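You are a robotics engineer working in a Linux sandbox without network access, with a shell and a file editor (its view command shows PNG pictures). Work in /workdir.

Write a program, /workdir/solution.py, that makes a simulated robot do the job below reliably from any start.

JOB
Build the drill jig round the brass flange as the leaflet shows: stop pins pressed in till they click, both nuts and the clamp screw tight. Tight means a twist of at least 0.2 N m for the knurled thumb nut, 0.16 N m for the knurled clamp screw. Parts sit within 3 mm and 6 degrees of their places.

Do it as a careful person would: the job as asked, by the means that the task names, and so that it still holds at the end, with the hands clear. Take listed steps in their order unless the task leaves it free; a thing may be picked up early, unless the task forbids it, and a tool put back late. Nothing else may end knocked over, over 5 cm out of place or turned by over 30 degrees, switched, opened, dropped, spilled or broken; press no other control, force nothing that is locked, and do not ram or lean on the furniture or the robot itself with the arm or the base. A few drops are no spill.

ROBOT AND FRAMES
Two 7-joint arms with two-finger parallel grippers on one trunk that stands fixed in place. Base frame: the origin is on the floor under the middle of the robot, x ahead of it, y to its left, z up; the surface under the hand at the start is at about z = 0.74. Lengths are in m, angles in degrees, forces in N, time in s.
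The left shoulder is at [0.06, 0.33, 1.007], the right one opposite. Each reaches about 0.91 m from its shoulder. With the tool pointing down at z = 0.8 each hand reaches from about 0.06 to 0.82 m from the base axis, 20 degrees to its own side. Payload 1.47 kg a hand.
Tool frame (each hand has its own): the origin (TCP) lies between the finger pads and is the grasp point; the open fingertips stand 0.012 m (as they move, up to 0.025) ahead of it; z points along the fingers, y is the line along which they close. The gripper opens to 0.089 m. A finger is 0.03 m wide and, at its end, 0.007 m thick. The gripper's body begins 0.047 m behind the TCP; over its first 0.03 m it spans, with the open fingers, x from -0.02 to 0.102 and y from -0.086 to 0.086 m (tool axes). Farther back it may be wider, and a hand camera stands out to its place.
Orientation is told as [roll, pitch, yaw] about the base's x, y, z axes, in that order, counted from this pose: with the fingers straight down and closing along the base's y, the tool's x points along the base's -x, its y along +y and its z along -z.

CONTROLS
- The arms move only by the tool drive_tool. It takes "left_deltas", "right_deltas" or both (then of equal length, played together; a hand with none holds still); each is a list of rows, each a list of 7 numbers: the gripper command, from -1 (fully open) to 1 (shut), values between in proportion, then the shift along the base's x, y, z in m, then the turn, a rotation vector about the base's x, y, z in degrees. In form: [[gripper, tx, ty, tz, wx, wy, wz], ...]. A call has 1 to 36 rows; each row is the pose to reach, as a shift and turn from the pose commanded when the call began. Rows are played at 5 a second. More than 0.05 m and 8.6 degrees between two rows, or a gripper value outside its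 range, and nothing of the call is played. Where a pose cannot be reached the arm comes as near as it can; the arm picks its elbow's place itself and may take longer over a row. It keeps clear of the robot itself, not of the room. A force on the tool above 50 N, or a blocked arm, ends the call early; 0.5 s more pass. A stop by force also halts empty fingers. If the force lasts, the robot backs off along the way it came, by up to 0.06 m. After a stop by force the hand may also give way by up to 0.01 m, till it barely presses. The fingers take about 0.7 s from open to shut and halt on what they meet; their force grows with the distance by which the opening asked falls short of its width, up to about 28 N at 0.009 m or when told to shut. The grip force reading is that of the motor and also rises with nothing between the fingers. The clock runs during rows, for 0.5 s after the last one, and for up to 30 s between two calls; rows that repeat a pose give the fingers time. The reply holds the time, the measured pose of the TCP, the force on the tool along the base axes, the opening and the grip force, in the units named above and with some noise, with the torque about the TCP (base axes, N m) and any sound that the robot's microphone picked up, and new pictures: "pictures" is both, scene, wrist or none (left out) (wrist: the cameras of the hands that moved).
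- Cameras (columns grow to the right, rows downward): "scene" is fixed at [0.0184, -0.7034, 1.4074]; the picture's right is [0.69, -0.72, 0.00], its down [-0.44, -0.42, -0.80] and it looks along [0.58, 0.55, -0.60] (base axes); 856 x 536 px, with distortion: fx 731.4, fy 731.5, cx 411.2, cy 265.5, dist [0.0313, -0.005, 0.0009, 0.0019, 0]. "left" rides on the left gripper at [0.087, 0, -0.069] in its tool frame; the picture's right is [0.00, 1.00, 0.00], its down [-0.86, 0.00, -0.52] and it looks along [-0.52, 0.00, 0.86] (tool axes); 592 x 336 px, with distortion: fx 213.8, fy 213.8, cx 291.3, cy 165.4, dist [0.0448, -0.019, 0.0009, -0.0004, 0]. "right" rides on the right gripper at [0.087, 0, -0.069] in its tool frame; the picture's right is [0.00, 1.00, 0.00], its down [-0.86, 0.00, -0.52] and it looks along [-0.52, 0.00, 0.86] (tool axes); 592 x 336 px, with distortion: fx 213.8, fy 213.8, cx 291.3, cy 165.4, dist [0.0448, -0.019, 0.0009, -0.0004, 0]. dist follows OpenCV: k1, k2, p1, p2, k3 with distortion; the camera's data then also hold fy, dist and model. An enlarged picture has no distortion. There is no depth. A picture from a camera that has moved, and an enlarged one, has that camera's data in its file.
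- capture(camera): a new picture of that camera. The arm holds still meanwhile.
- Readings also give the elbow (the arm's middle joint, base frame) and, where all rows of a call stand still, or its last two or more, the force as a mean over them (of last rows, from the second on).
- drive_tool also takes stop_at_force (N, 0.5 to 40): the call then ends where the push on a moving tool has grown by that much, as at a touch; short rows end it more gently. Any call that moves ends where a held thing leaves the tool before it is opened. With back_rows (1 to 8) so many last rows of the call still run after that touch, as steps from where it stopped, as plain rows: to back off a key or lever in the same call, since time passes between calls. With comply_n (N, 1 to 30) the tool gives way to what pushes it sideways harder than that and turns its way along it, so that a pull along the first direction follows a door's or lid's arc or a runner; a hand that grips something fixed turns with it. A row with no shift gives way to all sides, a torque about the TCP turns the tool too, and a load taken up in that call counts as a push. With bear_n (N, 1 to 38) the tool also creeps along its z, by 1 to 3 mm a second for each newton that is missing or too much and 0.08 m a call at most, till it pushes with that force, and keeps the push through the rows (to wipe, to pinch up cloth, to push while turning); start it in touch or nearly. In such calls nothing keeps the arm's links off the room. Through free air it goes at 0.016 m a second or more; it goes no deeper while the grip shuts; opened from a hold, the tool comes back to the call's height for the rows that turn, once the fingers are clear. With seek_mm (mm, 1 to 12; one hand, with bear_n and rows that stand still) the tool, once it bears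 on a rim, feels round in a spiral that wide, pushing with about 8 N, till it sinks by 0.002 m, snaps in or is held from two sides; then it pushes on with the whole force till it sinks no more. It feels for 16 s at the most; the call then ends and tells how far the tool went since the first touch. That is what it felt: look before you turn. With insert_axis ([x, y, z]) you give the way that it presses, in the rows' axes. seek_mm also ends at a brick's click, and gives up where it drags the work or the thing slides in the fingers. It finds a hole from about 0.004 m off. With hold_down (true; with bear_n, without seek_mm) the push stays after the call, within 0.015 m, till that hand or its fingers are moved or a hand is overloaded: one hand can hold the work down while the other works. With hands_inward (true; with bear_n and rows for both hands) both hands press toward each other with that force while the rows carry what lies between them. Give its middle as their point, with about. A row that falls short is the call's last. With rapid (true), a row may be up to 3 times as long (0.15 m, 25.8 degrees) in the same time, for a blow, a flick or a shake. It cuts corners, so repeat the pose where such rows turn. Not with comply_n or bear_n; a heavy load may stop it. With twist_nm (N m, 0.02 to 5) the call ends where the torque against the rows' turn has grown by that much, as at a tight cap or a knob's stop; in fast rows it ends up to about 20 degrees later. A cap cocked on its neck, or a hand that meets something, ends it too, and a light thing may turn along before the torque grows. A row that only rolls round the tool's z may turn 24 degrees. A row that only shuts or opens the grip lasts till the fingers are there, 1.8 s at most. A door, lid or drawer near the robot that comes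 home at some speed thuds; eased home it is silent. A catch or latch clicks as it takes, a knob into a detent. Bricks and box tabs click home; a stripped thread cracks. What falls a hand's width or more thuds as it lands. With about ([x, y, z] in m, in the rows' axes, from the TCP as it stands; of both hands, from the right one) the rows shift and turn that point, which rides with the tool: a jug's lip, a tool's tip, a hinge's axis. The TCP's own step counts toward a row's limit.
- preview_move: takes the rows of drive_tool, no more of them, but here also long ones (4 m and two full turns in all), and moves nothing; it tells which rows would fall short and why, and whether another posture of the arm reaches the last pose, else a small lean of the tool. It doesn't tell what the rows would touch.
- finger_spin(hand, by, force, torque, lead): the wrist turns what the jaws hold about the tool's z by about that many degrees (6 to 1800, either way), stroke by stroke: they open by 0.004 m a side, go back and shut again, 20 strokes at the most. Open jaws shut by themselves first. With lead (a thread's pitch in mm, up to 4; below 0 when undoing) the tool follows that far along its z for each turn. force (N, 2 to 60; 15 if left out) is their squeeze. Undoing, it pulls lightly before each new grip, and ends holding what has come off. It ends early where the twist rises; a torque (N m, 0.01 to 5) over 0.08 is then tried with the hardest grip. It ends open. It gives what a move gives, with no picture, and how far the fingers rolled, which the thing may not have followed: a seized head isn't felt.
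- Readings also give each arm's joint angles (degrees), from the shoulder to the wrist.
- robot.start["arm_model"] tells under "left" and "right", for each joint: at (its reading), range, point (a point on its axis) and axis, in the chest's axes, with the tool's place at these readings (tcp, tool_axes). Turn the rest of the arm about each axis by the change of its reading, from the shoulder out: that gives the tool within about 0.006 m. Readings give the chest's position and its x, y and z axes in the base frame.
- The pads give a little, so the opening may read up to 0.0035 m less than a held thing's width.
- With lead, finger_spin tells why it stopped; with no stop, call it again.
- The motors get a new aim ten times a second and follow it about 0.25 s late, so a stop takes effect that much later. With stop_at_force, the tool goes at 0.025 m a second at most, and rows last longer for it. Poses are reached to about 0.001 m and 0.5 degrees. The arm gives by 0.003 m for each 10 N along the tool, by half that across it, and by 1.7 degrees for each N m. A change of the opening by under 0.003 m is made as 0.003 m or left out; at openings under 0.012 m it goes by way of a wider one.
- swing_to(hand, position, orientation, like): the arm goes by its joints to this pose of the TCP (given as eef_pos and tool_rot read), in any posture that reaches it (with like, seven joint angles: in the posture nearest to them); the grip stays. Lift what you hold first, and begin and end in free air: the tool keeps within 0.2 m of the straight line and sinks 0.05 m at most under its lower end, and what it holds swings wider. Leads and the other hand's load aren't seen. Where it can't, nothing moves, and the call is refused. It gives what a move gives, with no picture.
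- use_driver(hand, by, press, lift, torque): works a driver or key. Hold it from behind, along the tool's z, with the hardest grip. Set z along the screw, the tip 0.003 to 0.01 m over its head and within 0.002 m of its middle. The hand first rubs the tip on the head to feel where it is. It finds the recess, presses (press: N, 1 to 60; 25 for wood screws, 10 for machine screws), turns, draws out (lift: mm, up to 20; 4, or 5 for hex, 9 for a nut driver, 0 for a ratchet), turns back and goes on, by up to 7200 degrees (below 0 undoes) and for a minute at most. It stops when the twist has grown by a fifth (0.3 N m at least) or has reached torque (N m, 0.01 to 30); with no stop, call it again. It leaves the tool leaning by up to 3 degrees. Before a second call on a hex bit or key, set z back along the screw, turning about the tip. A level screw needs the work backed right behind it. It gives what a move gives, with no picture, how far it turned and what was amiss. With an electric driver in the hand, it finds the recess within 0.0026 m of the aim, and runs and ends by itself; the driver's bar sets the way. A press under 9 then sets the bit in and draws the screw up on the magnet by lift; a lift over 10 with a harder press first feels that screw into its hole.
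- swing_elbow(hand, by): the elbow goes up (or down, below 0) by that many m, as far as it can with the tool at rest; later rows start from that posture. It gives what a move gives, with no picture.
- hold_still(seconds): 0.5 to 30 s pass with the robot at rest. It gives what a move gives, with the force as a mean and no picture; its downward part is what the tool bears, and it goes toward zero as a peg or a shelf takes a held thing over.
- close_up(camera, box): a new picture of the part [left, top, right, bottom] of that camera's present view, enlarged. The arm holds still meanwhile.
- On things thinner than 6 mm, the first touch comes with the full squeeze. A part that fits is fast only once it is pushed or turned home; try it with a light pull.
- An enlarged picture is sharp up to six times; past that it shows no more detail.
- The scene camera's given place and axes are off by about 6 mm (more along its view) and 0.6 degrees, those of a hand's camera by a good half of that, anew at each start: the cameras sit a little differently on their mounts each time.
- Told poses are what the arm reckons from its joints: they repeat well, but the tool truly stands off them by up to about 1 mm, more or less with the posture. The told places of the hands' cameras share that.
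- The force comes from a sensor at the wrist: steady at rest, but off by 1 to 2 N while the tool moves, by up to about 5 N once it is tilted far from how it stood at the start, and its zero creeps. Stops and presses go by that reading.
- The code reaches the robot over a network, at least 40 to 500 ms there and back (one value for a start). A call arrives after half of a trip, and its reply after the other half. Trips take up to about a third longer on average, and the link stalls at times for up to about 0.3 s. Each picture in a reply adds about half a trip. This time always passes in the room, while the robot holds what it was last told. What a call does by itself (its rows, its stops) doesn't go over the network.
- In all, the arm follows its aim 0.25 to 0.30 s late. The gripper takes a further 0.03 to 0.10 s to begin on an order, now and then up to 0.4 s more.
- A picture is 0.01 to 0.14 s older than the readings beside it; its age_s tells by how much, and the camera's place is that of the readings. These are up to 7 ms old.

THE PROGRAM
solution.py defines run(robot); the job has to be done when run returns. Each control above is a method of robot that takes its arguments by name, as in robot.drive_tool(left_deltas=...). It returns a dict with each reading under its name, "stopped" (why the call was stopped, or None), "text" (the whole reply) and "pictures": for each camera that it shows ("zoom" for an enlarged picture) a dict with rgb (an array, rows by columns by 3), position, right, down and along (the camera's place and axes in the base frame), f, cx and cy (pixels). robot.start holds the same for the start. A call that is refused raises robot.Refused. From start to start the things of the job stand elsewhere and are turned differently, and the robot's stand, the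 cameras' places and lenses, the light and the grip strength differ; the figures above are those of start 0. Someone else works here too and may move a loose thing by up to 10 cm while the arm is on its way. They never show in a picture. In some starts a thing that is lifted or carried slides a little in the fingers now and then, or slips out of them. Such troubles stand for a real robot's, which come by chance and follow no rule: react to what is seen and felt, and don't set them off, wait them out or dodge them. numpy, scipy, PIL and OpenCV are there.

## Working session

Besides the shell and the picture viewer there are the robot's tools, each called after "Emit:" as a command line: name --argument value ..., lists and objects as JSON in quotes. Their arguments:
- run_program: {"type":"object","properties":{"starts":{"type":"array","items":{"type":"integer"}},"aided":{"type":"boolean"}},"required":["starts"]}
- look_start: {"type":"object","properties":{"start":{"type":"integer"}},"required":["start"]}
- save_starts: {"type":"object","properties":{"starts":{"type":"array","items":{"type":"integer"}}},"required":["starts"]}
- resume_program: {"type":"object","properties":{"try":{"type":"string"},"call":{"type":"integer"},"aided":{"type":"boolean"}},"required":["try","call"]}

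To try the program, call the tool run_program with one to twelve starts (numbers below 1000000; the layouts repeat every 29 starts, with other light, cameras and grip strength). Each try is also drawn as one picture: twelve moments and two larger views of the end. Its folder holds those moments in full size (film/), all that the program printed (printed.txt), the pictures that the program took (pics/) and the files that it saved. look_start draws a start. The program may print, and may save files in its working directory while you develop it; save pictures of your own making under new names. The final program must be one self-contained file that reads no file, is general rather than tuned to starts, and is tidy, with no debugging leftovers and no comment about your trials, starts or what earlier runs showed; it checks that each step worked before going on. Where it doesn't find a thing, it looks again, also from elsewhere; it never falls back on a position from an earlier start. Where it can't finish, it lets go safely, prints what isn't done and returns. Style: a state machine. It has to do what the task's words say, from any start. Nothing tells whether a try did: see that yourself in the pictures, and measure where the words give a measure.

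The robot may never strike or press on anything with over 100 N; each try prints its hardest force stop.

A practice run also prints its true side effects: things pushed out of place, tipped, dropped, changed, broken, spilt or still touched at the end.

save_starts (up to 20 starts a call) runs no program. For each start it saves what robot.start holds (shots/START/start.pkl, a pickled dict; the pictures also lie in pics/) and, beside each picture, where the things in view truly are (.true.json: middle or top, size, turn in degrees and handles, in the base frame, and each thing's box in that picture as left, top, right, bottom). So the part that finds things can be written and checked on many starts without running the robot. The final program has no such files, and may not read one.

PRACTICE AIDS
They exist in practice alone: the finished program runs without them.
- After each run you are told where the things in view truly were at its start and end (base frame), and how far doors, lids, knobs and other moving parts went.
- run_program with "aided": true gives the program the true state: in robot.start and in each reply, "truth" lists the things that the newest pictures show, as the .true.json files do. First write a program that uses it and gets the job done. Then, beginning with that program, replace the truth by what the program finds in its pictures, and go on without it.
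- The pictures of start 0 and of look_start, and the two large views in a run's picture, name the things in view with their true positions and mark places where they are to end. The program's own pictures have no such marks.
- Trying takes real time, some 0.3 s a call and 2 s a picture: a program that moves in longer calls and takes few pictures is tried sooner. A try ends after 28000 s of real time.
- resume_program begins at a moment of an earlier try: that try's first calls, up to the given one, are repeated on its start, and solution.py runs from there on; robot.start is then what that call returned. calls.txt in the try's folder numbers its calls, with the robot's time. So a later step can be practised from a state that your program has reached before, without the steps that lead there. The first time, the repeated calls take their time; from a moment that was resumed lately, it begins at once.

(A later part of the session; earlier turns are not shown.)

```bash
cd /workdir && cat src/40_arm.py src/50_plan.py
```

```text
# ---------------------------------------------------------------- the arms

DOWN = np.diag([-1.0, 1.0, -1.0])
LENS = pose((0.087, 0, -0.069), np.array([[0, 1, 0], [-0.856, 0, -0.517], [-0.517, 0, 0.856]]).T)
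SHUT = 0.0


class Trouble(Exception):
    """A step has not gone as planned."""


def facing_down(position, yaw):
    return pose(position, turn(UP, yaw) @ DOWN)


class Chain:
    """An arm's joints, as the robot describes them."""

    def __init__(self, model, chest):
        self.at, self.limits = np.array(model['at']), np.array(model['range'])
        self.points, self.axes = apply(chest, model['point']), np.array(model['axis']) @ chest[:3, :3].T
        self.tool = chest @ pose(model['tcp'], frame(model['tool_axes'][2], model['tool_axes'][0]))
        self.shoulder = self.points[0]

    def forward(self, joints):
        T, points, axes = np.eye(4), [], []
        for point, axis, degrees in zip(self.points, self.axes, joints - self.at):
            points.append(apply(T, point))
            axes.append(T[:3, :3] @ axis)
            R = turn(axis, degrees)
            T = T @ pose(point - R @ point, R)
        return T @ self.tool, np.array(points), np.array(axes)

    def bearing(self, position):
        return np.degrees(np.arctan2(position[1] - self.shoulder[1], position[0] - self.shoulder[0]))

    def solve(self, tool):
        """The joint angles, elbow up, that reach a pose with room to spare; None if there are none."""
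        wrist = tool[:3, 3] - 0.247 * tool[:3, 2]
        if not 0.25 < np.linalg.norm(wrist - self.shoulder) < 0.715:
            return None
        joints = np.array([self.bearing(wrist) * self.axes[0][2], 20, 0, 85, 0, 75, 0], float)
        free = [0, 1, 3, 4, 5, 6]
        for _ in range(25):
            T, points, axes = self.forward(joints)
            tilt = np.cross(T[:3, 2], tool[:3, 2])
            roll = np.arctan2(T[:3, 1] @ tool[:3, 0], T[:3, 0] @ tool[:3, 0])
            error = np.concatenate([tool[:3, 3] - T[:3, 3], 0.25 * (tilt + roll * T[:3, 2])])
            if np.abs(error).max() < 5e-4:
                joints[6] = wrapped(joints[6])
                easy = joints[3] > 42 and joints[5] > 12 and abs(joints[4]) < 120 and abs(joints[6]) < 160
                return joints if easy and (np.abs(joints - self.limits.mean(1)) < np.ptp(self.limits, 1) / 2 - 8).all() \
                    else None
            slopes = np.hstack([np.cross(axes, T[:3, 3] - points), 0.25 * axes])[free].T
            step = np.degrees(np.linalg.solve(slopes.T @ slopes + 1e-4 * np.eye(6), slopes.T @ error))
            step[:5] *= min(1.0, 30 / max(np.abs(step[:5]).max(), 1e-9))
            joints[free] += step
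            joints[3] = max(joints[3], 30)
        return None


def blend(a, b, share, roll=0.0):
    """A pose between two others; the tool rolls about its z the way round that is nearest to `roll` degrees."""
    swing = unit(np.cross(a[:3, 2], b[:3, 2])) * np.radians(angle(a[:3, 2], b[:3, 2]))
    left = (cv2.Rodrigues(swing)[0] @ a[:3, :3]).T @ b[:3, :3]
    roll += wrapped(yaw_of(left) - roll)
    return pose(a[:3, 3] + share * (b[:3, 3] - a[:3, 3]),
                cv2.Rodrigues(swing * share)[0] @ a[:3, :3] @ turn(UP, roll * share))


def between(a, b, step, roll=0.0):
    """Evenly spaced poses that lead from one pose to another, short enough to be rows."""
    turning = 100 * np.degrees(np.linalg.norm(rotvec(blend(a, b, 0.01, roll)[:3, :3] @ a[:3, :3].T)))
    count = int(max(1, np.ceil(np.linalg.norm(b[:3, 3] - a[:3, 3]) / step), np.ceil(turning / 8)))
    return [blend(a, b, (k + 1) / count, roll) for k in range(count)]


class Arm:
    """One arm with its hand and camera. `load` is what it holds, placed in the tool's frame."""

    def __init__(self, rig, side):
        self.rig, self.side, self.load = rig, side, None
        start = rig.robot.start
        chest = pose(start['chest position'], np.array(start['chest axes']).T)
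        self.chain = Chain(start['arm_model'][side], chest)
        self.asked, self.aim, self.aims = self.opening, self.tool, 1

    def read(self, name):
        return np.array(self.rig.reading[f'{self.side}_{name}'], float)

    @property
    def tool(self):
        return pose(self.read('eef_pos'), Rotation.from_euler('xyz', self.read('tool_rot'), True).as_matrix() @ DOWN)

    @property
    def opening(self):
        return float(self.read('gripper_width'))

    @property
    def joints(self):
        return self.read('joint angles')

    @property
    def force(self):
        return self.read('ft_force')

    @property
    def hand(self):
        return hand_at(self.tool, self.opening)

    @property
    def held(self):
        return self.load.at(self.tool @ self.load.T)

    def rows(self, poses, origin):
        grip = float(np.clip(1 - 2 * self.asked / FULL_OPENING, -1, 1))
        return {self.side + '_deltas': [[grip, *(T[:3, 3] - origin[:3, 3]).tolist(),
                                         *np.degrees(rotvec(T[:3, :3] @ origin[:3, :3].T)).tolist()] for T in poses]}

    def drive(self, poses, free=True, **options):
        """Plays the poses as rows. Returns why the robot stopped on the way, if it did."""
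        for k in range(0, len(poses), 36):
            part = poses[k:k + 36]
            reply = self.rig.call('drive_tool', pictures='none', **self.rows(part, self.aim), **options)
            stopped = reply['stopped'] or ('out of reach' if 'out of reach' in reply['text'] else None)
            if stopped or 'bear_n' in options or 'comply_n' in options:
                self.forget_aim()
                return stopped
            self.aim = part[-1]
        if free:
            self.aims = min(self.aims + 1, 5)
            self.aim = blend(self.aim, self.tool, 1 / self.aims)
        return None

    def forget_aim(self):
        """Rows count from the commanded pose, which isn't told; the mean of the next readings gives it back."""
        self.aim, self.aims = self.tool, 0

    def can_drive(self, poses):
        every = int(np.ceil(len(poses) / 36))
        reply = self.rig.robot.preview_move(**self.rows(poses[::-1][::every][::-1], self.aim))
        return 'fall short' not in reply['text']

    def slide(self, goal, step=0.02, **options):
        return self.drive(between(self.aim, goal, step), **options)

    def swing(self, goal):
        self.rig.call('swing_to', hand=self.side, position=goal[:3, 3].tolist(), like=self.chain.solve(goal).tolist(),
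                      orientation=Rotation.from_matrix(goal[:3, :3] @ DOWN).as_euler('xyz', True).tolist())
        self.forget_aim()

    def raise_elbow(self):
        with contextlib.suppress(Trouble):
            self.rig.call('swing_elbow', hand=self.side, by=0.3)
        self.forget_aim()

    def grip(self, opening):
        self.asked = opening
        self.drive([self.aim], free=False)

    def zoom(self, points, margin=0.0):
        """An enlarged picture that shows the points with a margin round them."""
        local = apply(inverse(self.tool @ LENS), points)
        pixels = 213.8 * local[:, :2] / np.maximum(local[:, 2:], 0.02) + (291.3, 165.4)
        whole = np.array([592.0, 336.0])
        span = np.ptp(pixels, 0) + 2 * 213.8 * margin / max(local[:, 2].mean(), 0.02)
        half = whole / 2 * np.clip((span / whole).max(), 1 / 6, 0.9)
        middle = np.clip((pixels.min(0) + pixels.max(0)) / 2, half, whole - half)
        return self.close_up([*(middle - half), *(middle + half)])

    def close_up(self, box):
        reply = self.rig.call('close_up', camera=self.side, box=[float(v) for v in box])
        return View(reply['pictures']['zoom'], self.rig.corrections, self.side, self.hand)


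class Rig:
    """The robot with its newest readings."""

    def __init__(self, robot):
        self.robot, self.reading = robot, robot.start
        self.corrections = {'left': np.eye(4), 'right': np.eye(4)}
        self.left, self.right = Arm(self, 'left'), Arm(self, 'right')

    def call(self, control, **arguments):
        try:
            reply = getattr(self.robot, control)(**arguments)
        except self.robot.Refused as refusal:
            raise Trouble(f'{control} was refused: {refusal}') from refusal
        if 'right_eef_pos' in reply:
            self.reading = reply
        return reply

# ---------------------------------------------------------------- grips, places and ways

# For each kind, in mm: the height of the fingertips on it when it is fitted, and the pinches that it offers as
# (closing axis, width, the pinched face's span along each of the other axes). The first pinch is the one for fitting.
GRIPS = {
    'bar': (6, [(1, 10, (-20, 20), (0, 16)), (0, 40, (-5, 5), (0, 16)), (2, 16, (-20, 20), (-5, 5))]),
    'spigot': (14, [(1, 24, (0, 0), (10, 27.5)), (1, 11.8, (0, 0), (1, 10)), (2, 30, (-4, 4), (-4, 4))]),
    'pin': (24, [(1, 12, (0, 0), (10, 36.5)), (2, 38, (-2.5, 2.5), (-2.5, 2.5))]),
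    'flange': (6.5, [(0, 80, (-23, 23), (0, 16)), (1, 56, (-35, 35), (0, 16))]),
    'pad': (6, [(1, 32, (0, 0), (5, 13))]),
    'pillar': (23, [(1, 20, (0, 0), (0, 40)), (2, 40, (-7, 7), (-7, 7))]),
    'plate': (1.2, [(1, 56, (-75, 75), (0, 10))]),
    'washer': (-1.5, [(1, 24, (0, 0), (0, 4))]),
    'nut': (9, [(1, 28, (0, 0), (10, 20)), (1, 16, (0, 0), (0, 10))]),
    'bush': (19, [(1, 21, (0, 0), (18, 27.2)), (1, 15, (0, 0), (1.3, 18)), (2, 28, (-5, 5), (-5, 5))]),
    'screw': (26, [(1, 28, (0, 0), (26, 36)), (1, 14, (0, 0), (13, 26))]),
}
STANDOFF = 0.06


class Grip:
    """The tool's pose in a part's frame, the width that it pinches and how wide it opens to get there."""

    def __init__(self, T, width, cost=0.0, opening=None):
        self.T, self.width, self.cost = T, width, cost
        self.opening = opening or min(FULL_OPENING, width + 0.014)


def spins(shape, step):
    return [flat_pose((0, 0, 0), yaw) for yaw in range(0, 360, step if shape.round else 180)]


def fitting_grips(kind, step=15):
    """The grips from above with which a part can be fitted."""
    tips, ((axis, width, _, _), *_) = GRIPS[kind]
    T = facing_down((0, 0, tips * MM + fingertip(width * MM)), 90 * (1 - axis))
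    return [Grip(spin @ T, width * MM) for spin in spins(SHAPES[kind], step)]


@functools.lru_cache(maxsize=None)
def other_grips(kind, giving):
    """Grips from all sides, in groups of like direction and offset. Those for giving leave room for a fitting grip."""
    shape, groups = SHAPES[kind], []
    taker = fitting_grips(kind)[0]
    in_the_way = np.vstack([shape.skin, hand_at(taker.T, taker.opening).skin]) if giving else shape.skin
    offsets = np.array(list(itertools.product(np.arange(-20, 21, 2), np.arange(-8, 27, 1.5))))
    sides = np.digitize(offsets[:, 0], (-11, -7, 7, 11))
    for axis, width, *spans in GRIPS[kind][1]:
        if giving and axis == 2 and shape.round:
            continue
        closing = np.eye(3)[axis]
        spans = [np.unique(np.linspace(*span, 13)) for span in spans]
        spans.insert(axis, [shape.middle[axis] / MM])
        face = np.array(list(itertools.product(*spans)))
        beside = np.abs((in_the_way - shape.middle) @ closing) / MM - width / 2
        proud = in_the_way[(beside > 0.3) & (beside < 14)] / MM
        for degrees in range(0, 360, 15):
            ahead = turn(closing, degrees) @ np.eye(3)[(axis + 1) % 3]
            across = np.cross(closing, ahead)
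            plane = np.column_stack([across, ahead])
            touch, keep_off = face @ plane, np.unique((2 * proud @ plane).round(), axis=0) / 2
            tips = touch.mean(0) + offsets
            aside, behind = np.abs(touch[:, 0] - tips[:, :1]), tips[:, 1:] - touch[:, 1]
            held = (aside < 14) & (behind > 2) & (behind < 37) & (aside - behind < 10)
            blocked = (np.abs(keep_off[:, 0] - tips[:, :1]) < 17.8) & (np.abs(tips[:, 1:] - 29 - keep_off[:, 1]) < 30.5)
            count = np.maximum(held.sum(1), 1)
            centres = held @ touch / count[:, None]
            spread = np.sqrt(np.maximum(held @ (touch ** 2).sum(1) / count - (centres ** 2).sum(1), 1e-6))
            costs = (2 + 0.25 * np.linalg.norm(centres - shape.middle @ plane / MM, axis=1)) / spread \
                + 0.2 * len(face) / count + np.abs(offsets - (0, 8)) @ (0.02, 0.005) + 0.5 * (axis == 2)
            origins = (tips * MM - (0, fingertip(width * MM))) @ plane.T + closing * (shape.middle @ closing)
            order = [k for k in np.argsort(costs) if spread[k] > 1.25 and not blocked[k].any()]
            groups += [[Grip(pose(origins[k], np.column_stack([across, closing, ahead])), width * MM, costs[k])
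                        for k in order if sides[k] == side] for side in range(5)]
    return [group for group in groups if group]


def grips_in_place(part, giving):
    """The grips from all sides that a part offers as it lies, with the fingertips above what it lies on."""
    floor, grips = part.skin[:, 2].min() + 1.3 * MM, []
    turns = spins(part.shape, 15) if part.shape.round else [np.eye(4), None]
    for group, spin in itertools.product(other_grips(part.kind, giving), turns):
        before, after = (np.eye(4), flat_pose((0, 0, 0), 180)) if spin is None else (spin, np.eye(4))
        R = (part.T @ before @ group[0].T @ after)[:3, :3]
        if R[2, 2] > -0.55 or abs(R[2, 1]) > 0.6:
            continue
        dip = 15.5 * MM * abs(R[2, 0]) + (group[0].opening / 2 + 7 * MM) * abs(R[2, 1]) - fingertip(group[0].width) * R[2, 2]
        row = (part.T @ before)[2]
        for above in (0, 4 * MM):
            grip = next((grip for grip in group if row @ grip.T[:, 3] - dip > floor + above), None)
            if grip:
                cost = grip.cost + angle(R[:, 2], -UP) / 40 + 3 * abs(R[2, 1])
                grips.append(Grip(before @ grip.T @ after, grip.width, cost))
            if not grip or row @ grip.T[:, 3] - dip > floor + 4 * MM:
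                break
    return sorted(grips, key=lambda grip: grip.cost)


def ways_up(part):
    """The part with each end as its top that may be so; a round part's x axis is turned upward."""
    ends = [part.T]
    if part.kind in REVERSIBLE:
        ends.append(part.T @ pose(2 * part.shape.middle, turn((1, 0, 0), 180)))
        ends = [T for T in ends if T[2, 2] > -0.5]
    if part.shape.round:
        ends = [pose(T[:3, 3], frame(T[:3, 2], UP if abs(T[2, 2]) < 0.995 else (1, 0, 0))) for T in ends]
    return [part.at(T) for T in ends]


def backed(tool, distance):
    return shifted(tool, -distance * tool[:3, 2])


def raised(T, height):
    return shifted(T, height * UP)


def gap(points, obstacles, enough):
    """The least distance of the points from the table and the obstacles, or `enough` if it is larger."""
    least = min(enough, points[:, 2].min() - TABLE)
    low, high = points.min(0), points.max(0)
    for thing in obstacles:
        middle = thing.middle
        if np.linalg.norm(middle - np.clip(middle, low, high)) < thing.shape.reach + enough:
            least = min(least, thing.gap(points, enough))
    return least


def strain(arm, tool):
    """How awkward a pose is for an arm; None if it can't take it."""
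    joints = arm.chain.solve(tool)
    return None if joints is None else (joints[6] / 170) ** 2 + max(0.0, 65 - joints[3]) / 25


def trial(arm, part, grip, obstacles):
    """The grip with its cost at the part's place, opening as wide as there is room; None if it won't do."""
    tool = part.T @ grip.T
    costs = strain(arm, tool) if gap(hand_at(tool, grip.width).skin, obstacles, 0.002) > 0.7 * MM else None
    if costs is None:
        return None
    for play, price in ((0.014, 0.0), (0.007, 1.0)):
        opening = min(FULL_OPENING, grip.width + play)
        if min(gap(hand_at(backed(tool, back), opening).skin, obstacles, 0.002) for back in (0, 0.02, 0.04)) > 0.7 * MM:
            if strain(arm, backed(tool, STANDOFF)) is None:
                return None
            room = gap(hand_at(raised(tool, 0.007), opening).skin, obstacles, 0.007)
            return Grip(grip.T, grip.width, grip.cost + costs + price + (0.007 - room) / 0.003, opening)
    return None


def usable(arm, part, grips, obstacles, most):
    """The first few of the grips that the arm can take, the cheapest first."""
    tried = (trial(arm, part, grip, obstacles) for grip in grips)
    return sorted(itertools.islice(filter(None, tried), most), key=lambda grip: grip.cost)


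class Errand:
    """A way to bring a part on: to its seat, to a meeting of the hands, or to a spot on the table."""

    def __init__(self, arm, part, grip, cost, meeting=None, taking=None, spot=None):
        self.arm, self.part, self.grip, self.cost = arm, part, grip, cost
        self.meeting, self.taking, self.spot = meeting, taking, spot


def direct_errand(rig, part, obstacles):
    errands = [Errand(rig.right, end, grip, grip.cost) for end in ways_up(part) if end.axis[2] > 0.55
               for grip in usable(rig.right, end, fitting_grips(part.kind), obstacles, 24)]
    return min(errands, key=lambda errand: errand.cost, default=None)


def find_meeting(rig, part, giving, obstacles):
    """A pose of the part in free air where the right hand can take it from the left, and the grip for that."""
    giver = hand_at(giving.T, giving.width)
    takings = [grip for grip in fitting_grips(part.kind, 90)
               if giver.gap(hand_at(grip.T, grip.opening).skin, 0.002) > 0.8 * MM
               and giver.gap(hand_at(backed(grip.T, 0.012), grip.opening).skin, 0.012) > (0.008 if part.shape.round else 0)]
    for height, x, y in itertools.product((0.84, 0.88, 0.92), (0.40, 0.46), (0.03, -0.04)):
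        found = []
        for taking in takings:
            left, right = giving.T[:3, 2], taking.T[:3, 2]
            own = frame(left - right, left + right if angle(left, right) < 170 else taking.T[:3, 0])
            for lean, swing in itertools.product((0, 20, -20), (0, 30, -30)):
                R = turn((1, 0, 0), lean) @ turn((0, 1, 0), -abs(swing)) @ frame((0, -1, 0), -UP) @ own.T
                T = pose((x, y, height) - R @ part.shape.middle, R)
                tools = [(rig.left, T @ giving.T), (rig.right, T @ taking.T), (rig.right, backed(T @ taking.T, STANDOFF))]
                costs = [strain(arm, tool) for arm, tool in tools]
                if None not in costs and all(gap(hand_at(tool, 0.05).skin, obstacles, 0.03) > 0.025 for _, tool in tools):
                    found.append((sum(costs), T, taking))
                    break
        if found:
            return min(found, key=lambda entry: entry[0])[1:]
    return None


def giving_errand(rig, part, obstacles):
    choices = [(grip, end) for end in ways_up(part)
               for grip in usable(rig.left, end, grips_in_place(end, True), obstacles, 8)]
    for grip, end in sorted(choices, key=lambda choice: choice[0].cost)[:6]:
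        meeting = find_meeting(rig, end, grip, obstacles)
        if meeting:
            return Errand(rig.left, end, grip, 3 + grip.cost, *meeting)
    return None


def final_errand(rig, part, obstacles):
    return direct_errand(rig, part, obstacles) or giving_errand(rig, part, obstacles)


def free_spots(part, obstacles):
    """Places on the bare table within reach of both hands, the roomiest first."""
    spots = []
    for x, y in itertools.product(np.arange(0.31, 0.66, 0.025), np.arange(-0.33, 0.2, 0.025)):
        room = min(thing.gap(np.array([[x, y, TABLE + 0.01]]), 0.1) for thing in obstacles) - part.shape.reach
        if room > 0.022:
            spots.append((min(room, 0.05) - 0.08 * np.hypot(x - 0.42, y + 0.02), x, y))
    chosen = []
    for _, x, y in sorted(spots, reverse=True):
        if all(np.hypot(x - a, y - b) > 0.05 for a, b in chosen):
            chosen.append((x, y))
    return chosen


def relay_errand(rig, part, obstacles):
    """A way to set a part down elsewhere, if possible so that it can be fitted from there."""
    choices = [(grip, arm, end) for arm in (rig.right, rig.left) for end in ways_up(part)[:1]
               for grip in usable(arm, end, grips_in_place(end, False), obstacles, 10)]
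    choices.sort(key=lambda choice: choice[0].cost)
    fallback = None
    for x, y in free_spots(part, obstacles)[:6] if choices else []:
        for yaw in (0, 90, 270, 180, 45, 315, 135, 225):
            there = resting(choices[0][2], (x, y), TABLE, yaw)
            able = ((grip, arm, end, trial(arm, there, grip, obstacles)) for grip, arm, end in choices)
            grip, arm, end, placing = next((entry for entry in able if entry[3]), [None] * 4)
            if placing:
                errand = Errand(arm, end, grip, 8 + grip.cost, spot=there.T)
                if final_errand(rig, there, obstacles):
                    return errand
                if fallback is None and np.hypot(*(there.middle - part.middle)[:2]) > 0.1:
                    fallback = errand
    return fallback


def route(arm, goal, obstacles, opening):
    """Rows that take the hand and its load to a pose: up, across above whatever is in the way, and down."""
    joints = arm.chain.solve(goal)
    sense = np.sign(arm.chain.axes[6] @ arm.chain.tool[:3, 2])
    roll = 0.0 if joints is None else (joints[6] - arm.joints[6]) * sense
    points = hand_at(np.eye(4), opening).skin[::3]
    if arm.load:
        points = np.vstack([points, arm.load.skin])

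    def lowest(T):
        return apply(T, points)[:, 2].min()

    def clear(poses, margin):
        return all(gap(apply(T, points), obstacles, margin) >= margin for T in poses)

    start = arm.aim
    if np.linalg.norm(goal[:3, 3] - start[:3, 3]) < 0.08 and clear(between(start, goal, 0.01, roll), 0.008):
        return between(start, goal, 0.03, roll)
    halfway = blend(start, goal, 0.5, roll)
    hub = pose([0.4, halfway[1, 3], halfway[2, 3]], halfway[:3, :3])
    for via in ([], [hub]):
        for level in TABLE + np.array([0.07, 0.09, 0.11, 0.14, 0.18, 0.23]):
            stops = [raised(T, max(0.0, level - lowest(T))) for T in [start, *via, goal]]
            legs = list(itertools.pairwise(stops))
            if all(clear(between(a, b, 0.02, roll / len(legs)), 0.012) for a, b in legs):
                rows = between(start, stops[0], 0.03) + [stops[0]] if stops[0][2, 3] > start[2, 3] + 0.003 else []
                rows += [T for a, b in legs for T in between(a, b, 0.045, roll / len(legs))]
                return rows + ([stops[-1]] + between(stops[-1], goal, 0.03) if stops[-1][2, 3] > goal[2, 3] else [])
    raise Trouble('there is no clear way for the hand')
```

```bash
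cd /workdir && cat src/60_job.py
```

```text
# ---------------------------------------------------------------- the job

class Seat:
    """A part's place: on which fitted thing, where on it in mm, and how far above it the part first engages."""

    def __init__(self, name, kind, on, at, entry):
        self.name, self.kind, self.on = name, kind, on
        self.T, self.entry = pose(np.array(at) * MM), entry * MM


SEATS = [
    *(Seat(f'rest bar {k + 1}', 'bar', 'base', (0, y, 14), 4) for k, y in enumerate((19.55, -19.55))),
    Seat('spigot', 'spigot', 'base', (0, 0, 8), 10),
    *(Seat(f'stop pin {k + 1}', 'pin', 'base', (x, 34.9, 8), 10) for k, x in enumerate((20, -20))),
    Seat('flange', 'flange', 'base', (0, 0, 30), 16),
    Seat('clamp pad', 'pad', 'flange', (0, 0, 11), 5),
    *(Seat(f'pillar {k + 1}', 'pillar', 'base', (x, 0, 18), 62) for k, x in enumerate((66, -66))),
    Seat('bush plate', 'plate', 'base', (0, 0, 58), 22),
    *(Seat(f'washer {k + 1}', 'washer', 'base', (x, 0, 68), 12) for k, x in enumerate((66, -66))),
    *(Seat(f'thumb nut {k + 1}', 'nut', 'base', (x, 0, 72), 8) for k, x in enumerate((66, -66))),
    *(Seat(f'drill bush {k + 1}', 'bush', 'bush plate', (x, y, -8), 18)
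      for k, (x, y) in enumerate(itertools.product((26, -26), (13, -13)))),
    Seat('clamp screw', 'screw', 'bush plate', (0, 0, -3), 13),
]
PARKED = {'left': facing_down((0.30, 0.30, 0.98), 175), 'right': facing_down((0.32, -0.45, 0.98), 165)}
PITCH, TIGHT = 1.25, {'nut': 0.3, 'screw': 0.25}
FINE = (1.5, 1, 0.6, 0.4)
GIVE_DOWN, GIVE_OUT, GIVE_ACROSS = 0.6 * MM, 0.25 * MM, 0.5 * MM


def between_pads(load, grip):
    """A held part's pose in the tool, set square and midway between the pads."""
    closing = load.T[:3, :3] @ grip.T[:3, 1]
    T = nudged(load.T, np.concatenate([np.zeros(3), np.cross(closing, Y_AXIS)]), load.middle)
    return load.at(shifted(T, (0, -load.middle[1], 0)))


class Job:
    """The state machine. Each state is a method that returns the next one."""

    def __init__(self, robot):
        self.rig = Rig(robot)
        self.left, self.right = self.rig.left, self.rig.right
        self.base, self.fixtures, self.loose = None, [], []
        self.fitted = {}
        self.todo, self.errand, self.setbacks = list(SEATS), None, 0

    # ------------------------------------------------------------ what is known

    @property
    def seat(self):
        return self.todo[0]

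    def part_of_jig(self, name):
        return self.base if name == 'base' else self.fitted[name].at(self.base.T @ self.fitted[name].T)

    @property
    def jig(self):
        return [self.part_of_jig(name) for name in ['base', *self.fitted]]

    @property
    def seat_pose(self):
        return self.part_of_jig(self.seat.on).T @ self.seat.T

    def obstacles(self, but=None):
        return self.jig + self.fixtures + [part for part in self.loose if part is not but]

    def other(self, arm):
        return self.left if arm is self.right else self.right

    # ------------------------------------------------------------ moves

    def swing_round(self, arm, goal):
        """Lifts the hand high above the bench and swings the arm into its usual posture for a goal."""
        here = arm.aim
        high = pose((min(here[0, 3], 0.5), here[1, 3], 1.0), here[:3, :3])
        self.expect(arm, arm.drive(between(here, raised(here, max(0.0, 0.92 - here[2, 3])), 0.03)))
        arm.slide(high, 0.04)
        spots = [pose((x, goal[1, 3], 1.0), goal[:3, :3]) for x in (0.45, 0.38, 0.52, 0.3)]
        spot = next((T for T in spots if arm.chain.solve(T) is not None), PARKED[arm.side])
        arm.swing(spot)

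    def travel(self, arm, goal, opening=None):
        """Takes the hand to a pose, changing the arm's posture first if the way is beyond its joints."""
        arm.asked = arm.asked if opening is None else opening
        for remedy in (arm.raise_elbow, lambda: self.swing_round(arm, goal), None):
            rows = route(arm, goal, self.obstacles() if self.base else [], max(arm.opening, arm.asked))
            if arm.can_drive(rows):
                return self.expect(arm, arm.drive(rows + [goal]))
            log('remedy')
            if remedy:
                remedy()
        raise Trouble(f'the {arm.side} arm would not get there')

    def park(self, arm):
        if np.linalg.norm(arm.aim[:3, 3] - PARKED[arm.side][:3, 3]) > 0.02:
            self.travel(arm, PARKED[arm.side])

    def expect(self, arm, stopped=None):
        """Raises if a move was cut short or the hand has lost its load."""
        if arm.load and arm.opening < arm.pinch.width - 0.005:
            raise Trouble(f'the {arm.load.kind} has slipped from the fingers')
        if stopped:
            raise Trouble(f'the {arm.side} hand was stopped: {stopped}')

    def take(self, arm, part, grip, views=(), blockers=()):
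        """Goes in from the standoff and closes on the part."""
        tool = part.T @ grip.T
        arm.asked = grip.opening
        self.expect(arm, arm.drive(between(arm.aim, backed(tool, 0.04), 0.02) + [backed(tool, 0.04)] * 2))
        self.expect(arm, arm.drive(between(arm.aim, tool, 0.005), stop_at_force=5))
        if views:
            views = [*views, arm.zoom(part.skin, 0.006)]
            seen = fit(part, views, FINE, leeway(2, 2), blockers)
            log('stereo', departure(seen.T, part.T, seen.shape), seen.score, view=views[-1], things=[seen])
            part = seen
        arm.grip(SHUT)
        if not -0.004 < arm.opening - grip.width < 0.002:
            raise Trouble(f'the fingers have not closed on the {part.kind} as they should')
        arm.load, arm.pinch = between_pads(part.at(inverse(arm.tool) @ part.T), grip), grip

    def let_go(self, arm, play=0.007):
        arm.grip(min(FULL_OPENING, arm.opening + play))
        arm.load = None

    def push(self, place, force, circle=0.0):
        """One step toward pushing down with a force, allowing for the arm's give, so the tool stays over its place."""
        arm = self.right
        felt, out = arm.force - self.tare, unit([*(place[:2] - arm.chain.shoulder[:2]), 0])
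        more = float(np.clip(force - felt[2], -40, 7))
        astray = (arm.tool[:3, 3] - place - GIVE_ACROSS * felt) * (1, 1, 0)
        goal = shifted(arm.aim, -more * (GIVE_DOWN * UP + GIVE_OUT * out) - 0.8 * astray)
        rows = between(arm.aim, goal, 0.002)
        if circle:
            rows += [shifted(goal, circle * turn(UP, degrees)[0]) for degrees in range(0, 400, 50)]
        self.expect(arm, arm.drive(rows + [goal], free=False))

    def ease_off(self, place):
        arm = self.right
        arm.drive(between(arm.aim, pose([*place[:2], arm.tool[2, 3]], arm.aim[:3, :3]), 0.004), free=False)

    # ------------------------------------------------------------ looks

    def look_at_load(self, arm, view):
        held = arm.held
        belief = leeway((0.3, 0.15, 2.5), (0.3, 3, 0.3), frame(arm.tool[:3, 1], UP)[:, [1, 2, 0]])
        seen = fit(held, [view], (3, 2, *FINE), belief)
        log('load', held.kind, departure(seen.T, held.T, held.shape), seen.score, view=view, things=[seen])
        arm.load = between_pads(seen.at(inverse(arm.tool) @ seen.T), arm.pinch)

    def look_at_jig(self, views, blockers=()):
        """Measures the base anew, and the part on which the next one sits."""
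        jig = self.jig
        seen = fit(self.base, views, (3, 2, *FINE), leeway((2, 2, 0.3), (0.05, 0.05, 2)), [*jig[1:], *blockers])
        log('base', departure(seen.T, self.base.T, seen.shape), seen.score, view=views[-1], things=[seen, *jig[1:]])
        self.base = seen
        if self.seat.on != 'base':
            holder = self.part_of_jig(self.seat.on)
            others = [self.part_of_jig(name) for name in self.fitted if name != self.seat.on]
            seen = fit(holder, views, FINE, leeway((0.5, 0.5, 0.2), (0.1, 0.1, 1)), [*others, *blockers])
            log('holder', departure(seen.T, holder.T, seen.shape), seen.score)
            self.fitted[self.seat.on] = seen.at(inverse(self.base.T) @ seen.T)

    # ------------------------------------------------------------ states

    def choose(self):
        """Picks the part for the next seat and the way to bring it on."""
        if not self.todo:
            return self.finish
        parts = [part for part in self.loose if part.kind == self.seat.kind]
        for planner in (direct_errand, giving_errand, relay_errand):
            errands = [(planner(self.rig, part, self.obstacles(part)), part) for part in parts]
            errands = [entry for entry in errands if entry[0]]
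            if errands:
                self.errand, self.wanted = min(errands, key=lambda entry: entry[0].cost)
                log(planner.__name__, self.seat.name, self.errand.arm.side, self.errand.cost, self.wanted.middle)
                return self.fetch
        raise Trouble(f'no way to take a {self.seat.kind}')

    def fetch(self):
        arm, part, grip = self.errand.arm, self.errand.part, self.errand.grip
        self.park(self.other(arm))
        self.travel(arm, backed(part.T @ grip.T, STANDOFF), max(grip.opening, min(FULL_OPENING, grip.width + 0.04)))
        view = arm.zoom(part.skin, 0.01)
        seen = fit(part, [view], (4, 3, 2, *FINE), leeway((4, 4, 0.3), (0.5, 0.5, 8)), self.obstacles(self.wanted))
        log('part', departure(seen.T, part.T, seen.shape), seen.score, view=view, things=[seen])
        self.take(arm, seen, grip)
        self.loose.remove(self.wanted)
        self.expect(arm, arm.slide(raised(arm.aim, 0.025), 0.006))
        return self.set_down if self.errand.spot is not None else self.hand_over if self.errand.taking else self.bring

    def set_down(self):
        arm = self.errand.arm
        self.travel(arm, raised(self.errand.spot @ inverse(arm.load.T), 0.04))
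        self.look_at_load(arm, arm.zoom(arm.held.skin, 0.01))
        tool = self.errand.spot @ inverse(arm.load.T)
        self.expect(arm, arm.slide(raised(tool, 0.008)))
        arm.slide(raised(tool, -0.002), 0.002, stop_at_force=2.5, free=False)
        self.expect(arm)
        self.loose.append(resting(arm.held, arm.held.middle[:2], TABLE, 0))
        self.let_go(arm, 0.012)
        self.expect(arm, arm.slide(backed(arm.aim, 0.04)))
        return self.choose

    def hand_over(self):
        giver, taker, grip = self.left, self.right, self.errand.taking
        self.travel(giver, self.errand.meeting @ inverse(giver.load.T))
        self.travel(taker, backed(giver.held.T @ grip.T, STANDOFF), grip.width + 0.03)
        view = taker.zoom(giver.held.skin, 0.012)
        seen = fit(giver.held, [view], (4, 3, 2, *FINE), leeway(2, 3), [giver.hand])
        log('given', departure(seen.T, giver.held.T, seen.shape), seen.score, view=view, things=[seen])
        self.take(taker, seen, grip, [view], [giver.hand])
        self.let_go(giver, 0.012)
        self.expect(giver, giver.slide(backed(giver.aim, 0.05)))
        self.park(giver)
        self.expect(taker)
        return self.bring

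    def seated_tool(self):
        """The pose of the tool that puts its load in the seat."""
        seat, load = self.seat_pose, self.right.load
        if load.shape.round:
            seat = pose(seat[:3, 3], frame(seat[:3, 2], self.heading @ load.T[:3, 0]))
        elif (self.heading @ load.T[:3, 0]) @ seat[:3, 0] < 0:
            seat = seat @ flat_pose((0, 0, 0), 180)
        return seat @ inverse(load.T)

    def bring(self):
        """Chooses how the hand is to stand at the seat, and lines the part up over it."""
        arm, choices = self.right, []
        for yaw in range(0, 360, 15):
            self.heading = facing_down((0, 0, 0), yaw_of(self.base.T) + yaw)[:3, :3]
            tool = self.seated_tool()
            cost = strain(arm, tool)
            if cost is not None:
                hand = hand_at(raised(tool, 0.003), min(FULL_OPENING, arm.pinch.width + 0.007))
                if self.seat.kind in TIGHT:
                    cost = (arm.chain.solve(tool)[6] + 160) / 100
                choices.append((cost + 4 - gap(hand.skin, self.obstacles(), 0.004) / MM, yaw, self.heading))
        self.heading = min(choices, key=lambda choice: choice[:2])[2]
        for clearance in (0.025, 0.006):
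            tool = raised(self.seated_tool(), self.seat.entry + clearance)
            if clearance > 0.01:
                self.travel(arm, tool)
            else:
                self.expect(arm, arm.drive(between(arm.aim, tool, 0.008) + [tool]))
            views = [arm.zoom(np.vstack([arm.held.skin, raised(arm.held.T, -clearance)[:3, 3]]), 0.008)]
            self.look_at_load(arm, views[0])
            self.look_at_jig(views + [arm.zoom(self.base.skin)], [arm.held])
        return self.insert

    def insert(self):
        arm, tool = self.right, self.seated_tool()
        self.expect(arm, arm.drive([raised(tool, self.seat.entry + 0.004), raised(tool, self.seat.entry + 0.002)]))
        self.tare = arm.force
        if self.seat.kind in ('nut', 'screw'):
            return self.start_thread
        depth = 0.004 if self.seat.kind == 'pin' else 0.0

        def height():
            return arm.tool[2, 3] - tool[2, 3]

        for attempt in range(4):
            rows = between(arm.aim, raised(arm.aim, -0.006), 0.0015)
            rows += between(rows[-1], raised(tool, 0.003), 0.005) if rows[-1][2, 3] > tool[2, 3] + 0.004 else []
            rows += between(rows[-1], raised(tool, -0.003), 0.0015)
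            arm.drive(rows, stop_at_force=3, free=False)
            self.expect(arm)
            log('down', height(), arm.force - self.tare, (arm.tool[:3, 3] - tool[:3, 3]))
            if height() < 0.0012 or depth and attempt and height() < self.seat.entry - 0.0025:
                break
            before = height()
            self.push(tool[:3, 3], 5, circle=0.0016 + 0.0004 * attempt)
            log('wiggled', height(), arm.force - self.tare, (arm.tool[:3, 3] - tool[:3, 3]))
            self.ease_off(tool[:3, 3] if height() > before - 0.001 else arm.tool[:3, 3])
        if self.seat.kind == 'pin':
            for force in (7, 13, 15):
                self.push(tool[:3, 3], force)
                log('pushed', height(), arm.force - self.tare, (arm.tool[:3, 3] - tool[:3, 3]))
            self.ease_off(arm.tool[:3, 3])
        self.placed = arm.held
        self.let_go(arm)
        self.expect(arm, arm.slide(raised(arm.aim, 0.03), 0.008))
        return self.press if self.seat.kind == 'pin' else self.check

    def press(self):
        """Presses a stop pin home with the shut fingertips."""
        arm = self.right
        top = apply(self.seat_pose, (0, 0, SHAPES['pin'].high[2]))
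        tool = pose(top + fingertip(0) * UP, self.heading)
        arm.grip(SHUT)
        self.expect(arm, arm.slide(raised(tool, self.seat.entry + 0.002)))
        self.tare = arm.force
        arm.slide(raised(tool, -0.002), 0.0015, stop_at_force=2.5, free=False)
        for _ in range(9):
            self.push(tool[:3, 3], 42)
            log('pressed', arm.force - self.tare, (arm.tool[:3, 3] - tool[:3, 3]), 'snap' in self.rig.reading['text'])
            if 'snap' in self.rig.reading['text']:
                break
        self.ease_off(tool[:3, 3])
        self.expect(arm, arm.slide(raised(arm.aim, 0.015)))
        return self.check

    def start_thread(self):
        """Sets a nut or the screw on its thread, turns it on under a light push and tries it with a pull."""
        arm, tool = self.right, self.seated_tool()
        arm.drive(between(arm.aim, tool, 0.001), stop_at_force=2.5, free=False)
        log('touch', arm.tool[:3, 3] - tool[:3, 3], arm.force - self.tare)
        self.push(tool[:3, 3], 3, circle=0.0008)
        log('wiggled', arm.tool[:3, 3] - tool[:3, 3], arm.force - self.tare)
        axis, start = arm.held.middle, arm.aim
        for degrees in np.array_split(np.arange(20, 155 - arm.joints[6], 20), 2):
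            rows = [nudged(start, [0, 0, -PITCH * MM * a / 360, 0, 0, -np.radians(a)], axis) for a in degrees]
            self.expect(arm, arm.drive(rows, free=False))
            log('turned', arm.joints[6], arm.tool[:3, 3] - tool[:3, 3], arm.force - self.tare, arm.read('moment'))
        here = arm.aim
        stopped = arm.slide(raised(here, 0.008), 0.001, stop_at_force=5, free=False)
        log('pulled', stopped, arm.tool[:3, 3] - tool[:3, 3], arm.force - self.tare)
        arm.slide(raised(here, 0.001), 0.002, free=False)
        self.placed = arm.held
        self.let_go(arm, 0.008)
        return self.tighten

    def tighten(self):
        arm = self.right
        view = arm.zoom(self.placed.skin, 0.01)
        seen = fit(self.placed, [view], (3, 2, *FINE), leeway((0.5, 0.5, 2), 1), self.jig)
        log('started', departure(seen.T, self.placed.T, seen.shape), seen.score, seen.T[:3, 3] - self.seat_pose[:3, 3], view=view, things=[seen])
        tool = pose([*self.seat_pose[:2, 3], arm.aim[2, 3]], frame(-UP, arm.aim[:3, 0]))
        arm.drive([tool, tool])
        for _ in range(4):
            reply = self.rig.call('finger_spin', hand='right', by=1800, lead=PITCH, torque=TIGHT[self.seat.kind])
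            log('spun', reply['fingers rolled'], reply['stopped'], arm.tool[:3, 3] - tool[:3, 3])
            if reply['stopped']:
                break
        arm.forget_aim()
        arm.asked = arm.opening
        self.expect(arm, arm.slide(raised(arm.aim, 0.03), 0.008))
        return self.check

    def check(self):
        """Looks whether the part sits in its seat."""
        arm = self.right
        top = self.seat_pose[2, 3] + SHAPES[self.seat.kind].high[2]
        arm.asked = FULL_OPENING
        self.expect(arm, arm.drive(between(arm.aim, raised(arm.aim, top + 0.07 - arm.aim[2, 3]), 0.02) + [raised(arm.aim, top + 0.07 - arm.aim[2, 3])] * 2))
        expected = self.placed.at(pose(self.seat_pose[:3, 3], frame(UP, self.placed.T[:3, 0])))
        view = arm.zoom(expected.skin, 0.02)
        seen = fit(expected, [view], (3, 2, *FINE), leeway((0.5, 0.5, 2), (1, 1, 3)), self.jig)
        log('seated', departure(seen.T, expected.T, seen.shape), seen.score, view=view, things=[seen])
        self.fitted[self.seat.name] = expected.at(inverse(self.base.T) @ pose([*seen.T[:2, 3], expected.T[2, 3]], frame(UP, seen.T[:3, 0])))
        self.todo.pop(0)
        return self.choose

    def finish(self):
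        self.park(self.right)
        return None
```

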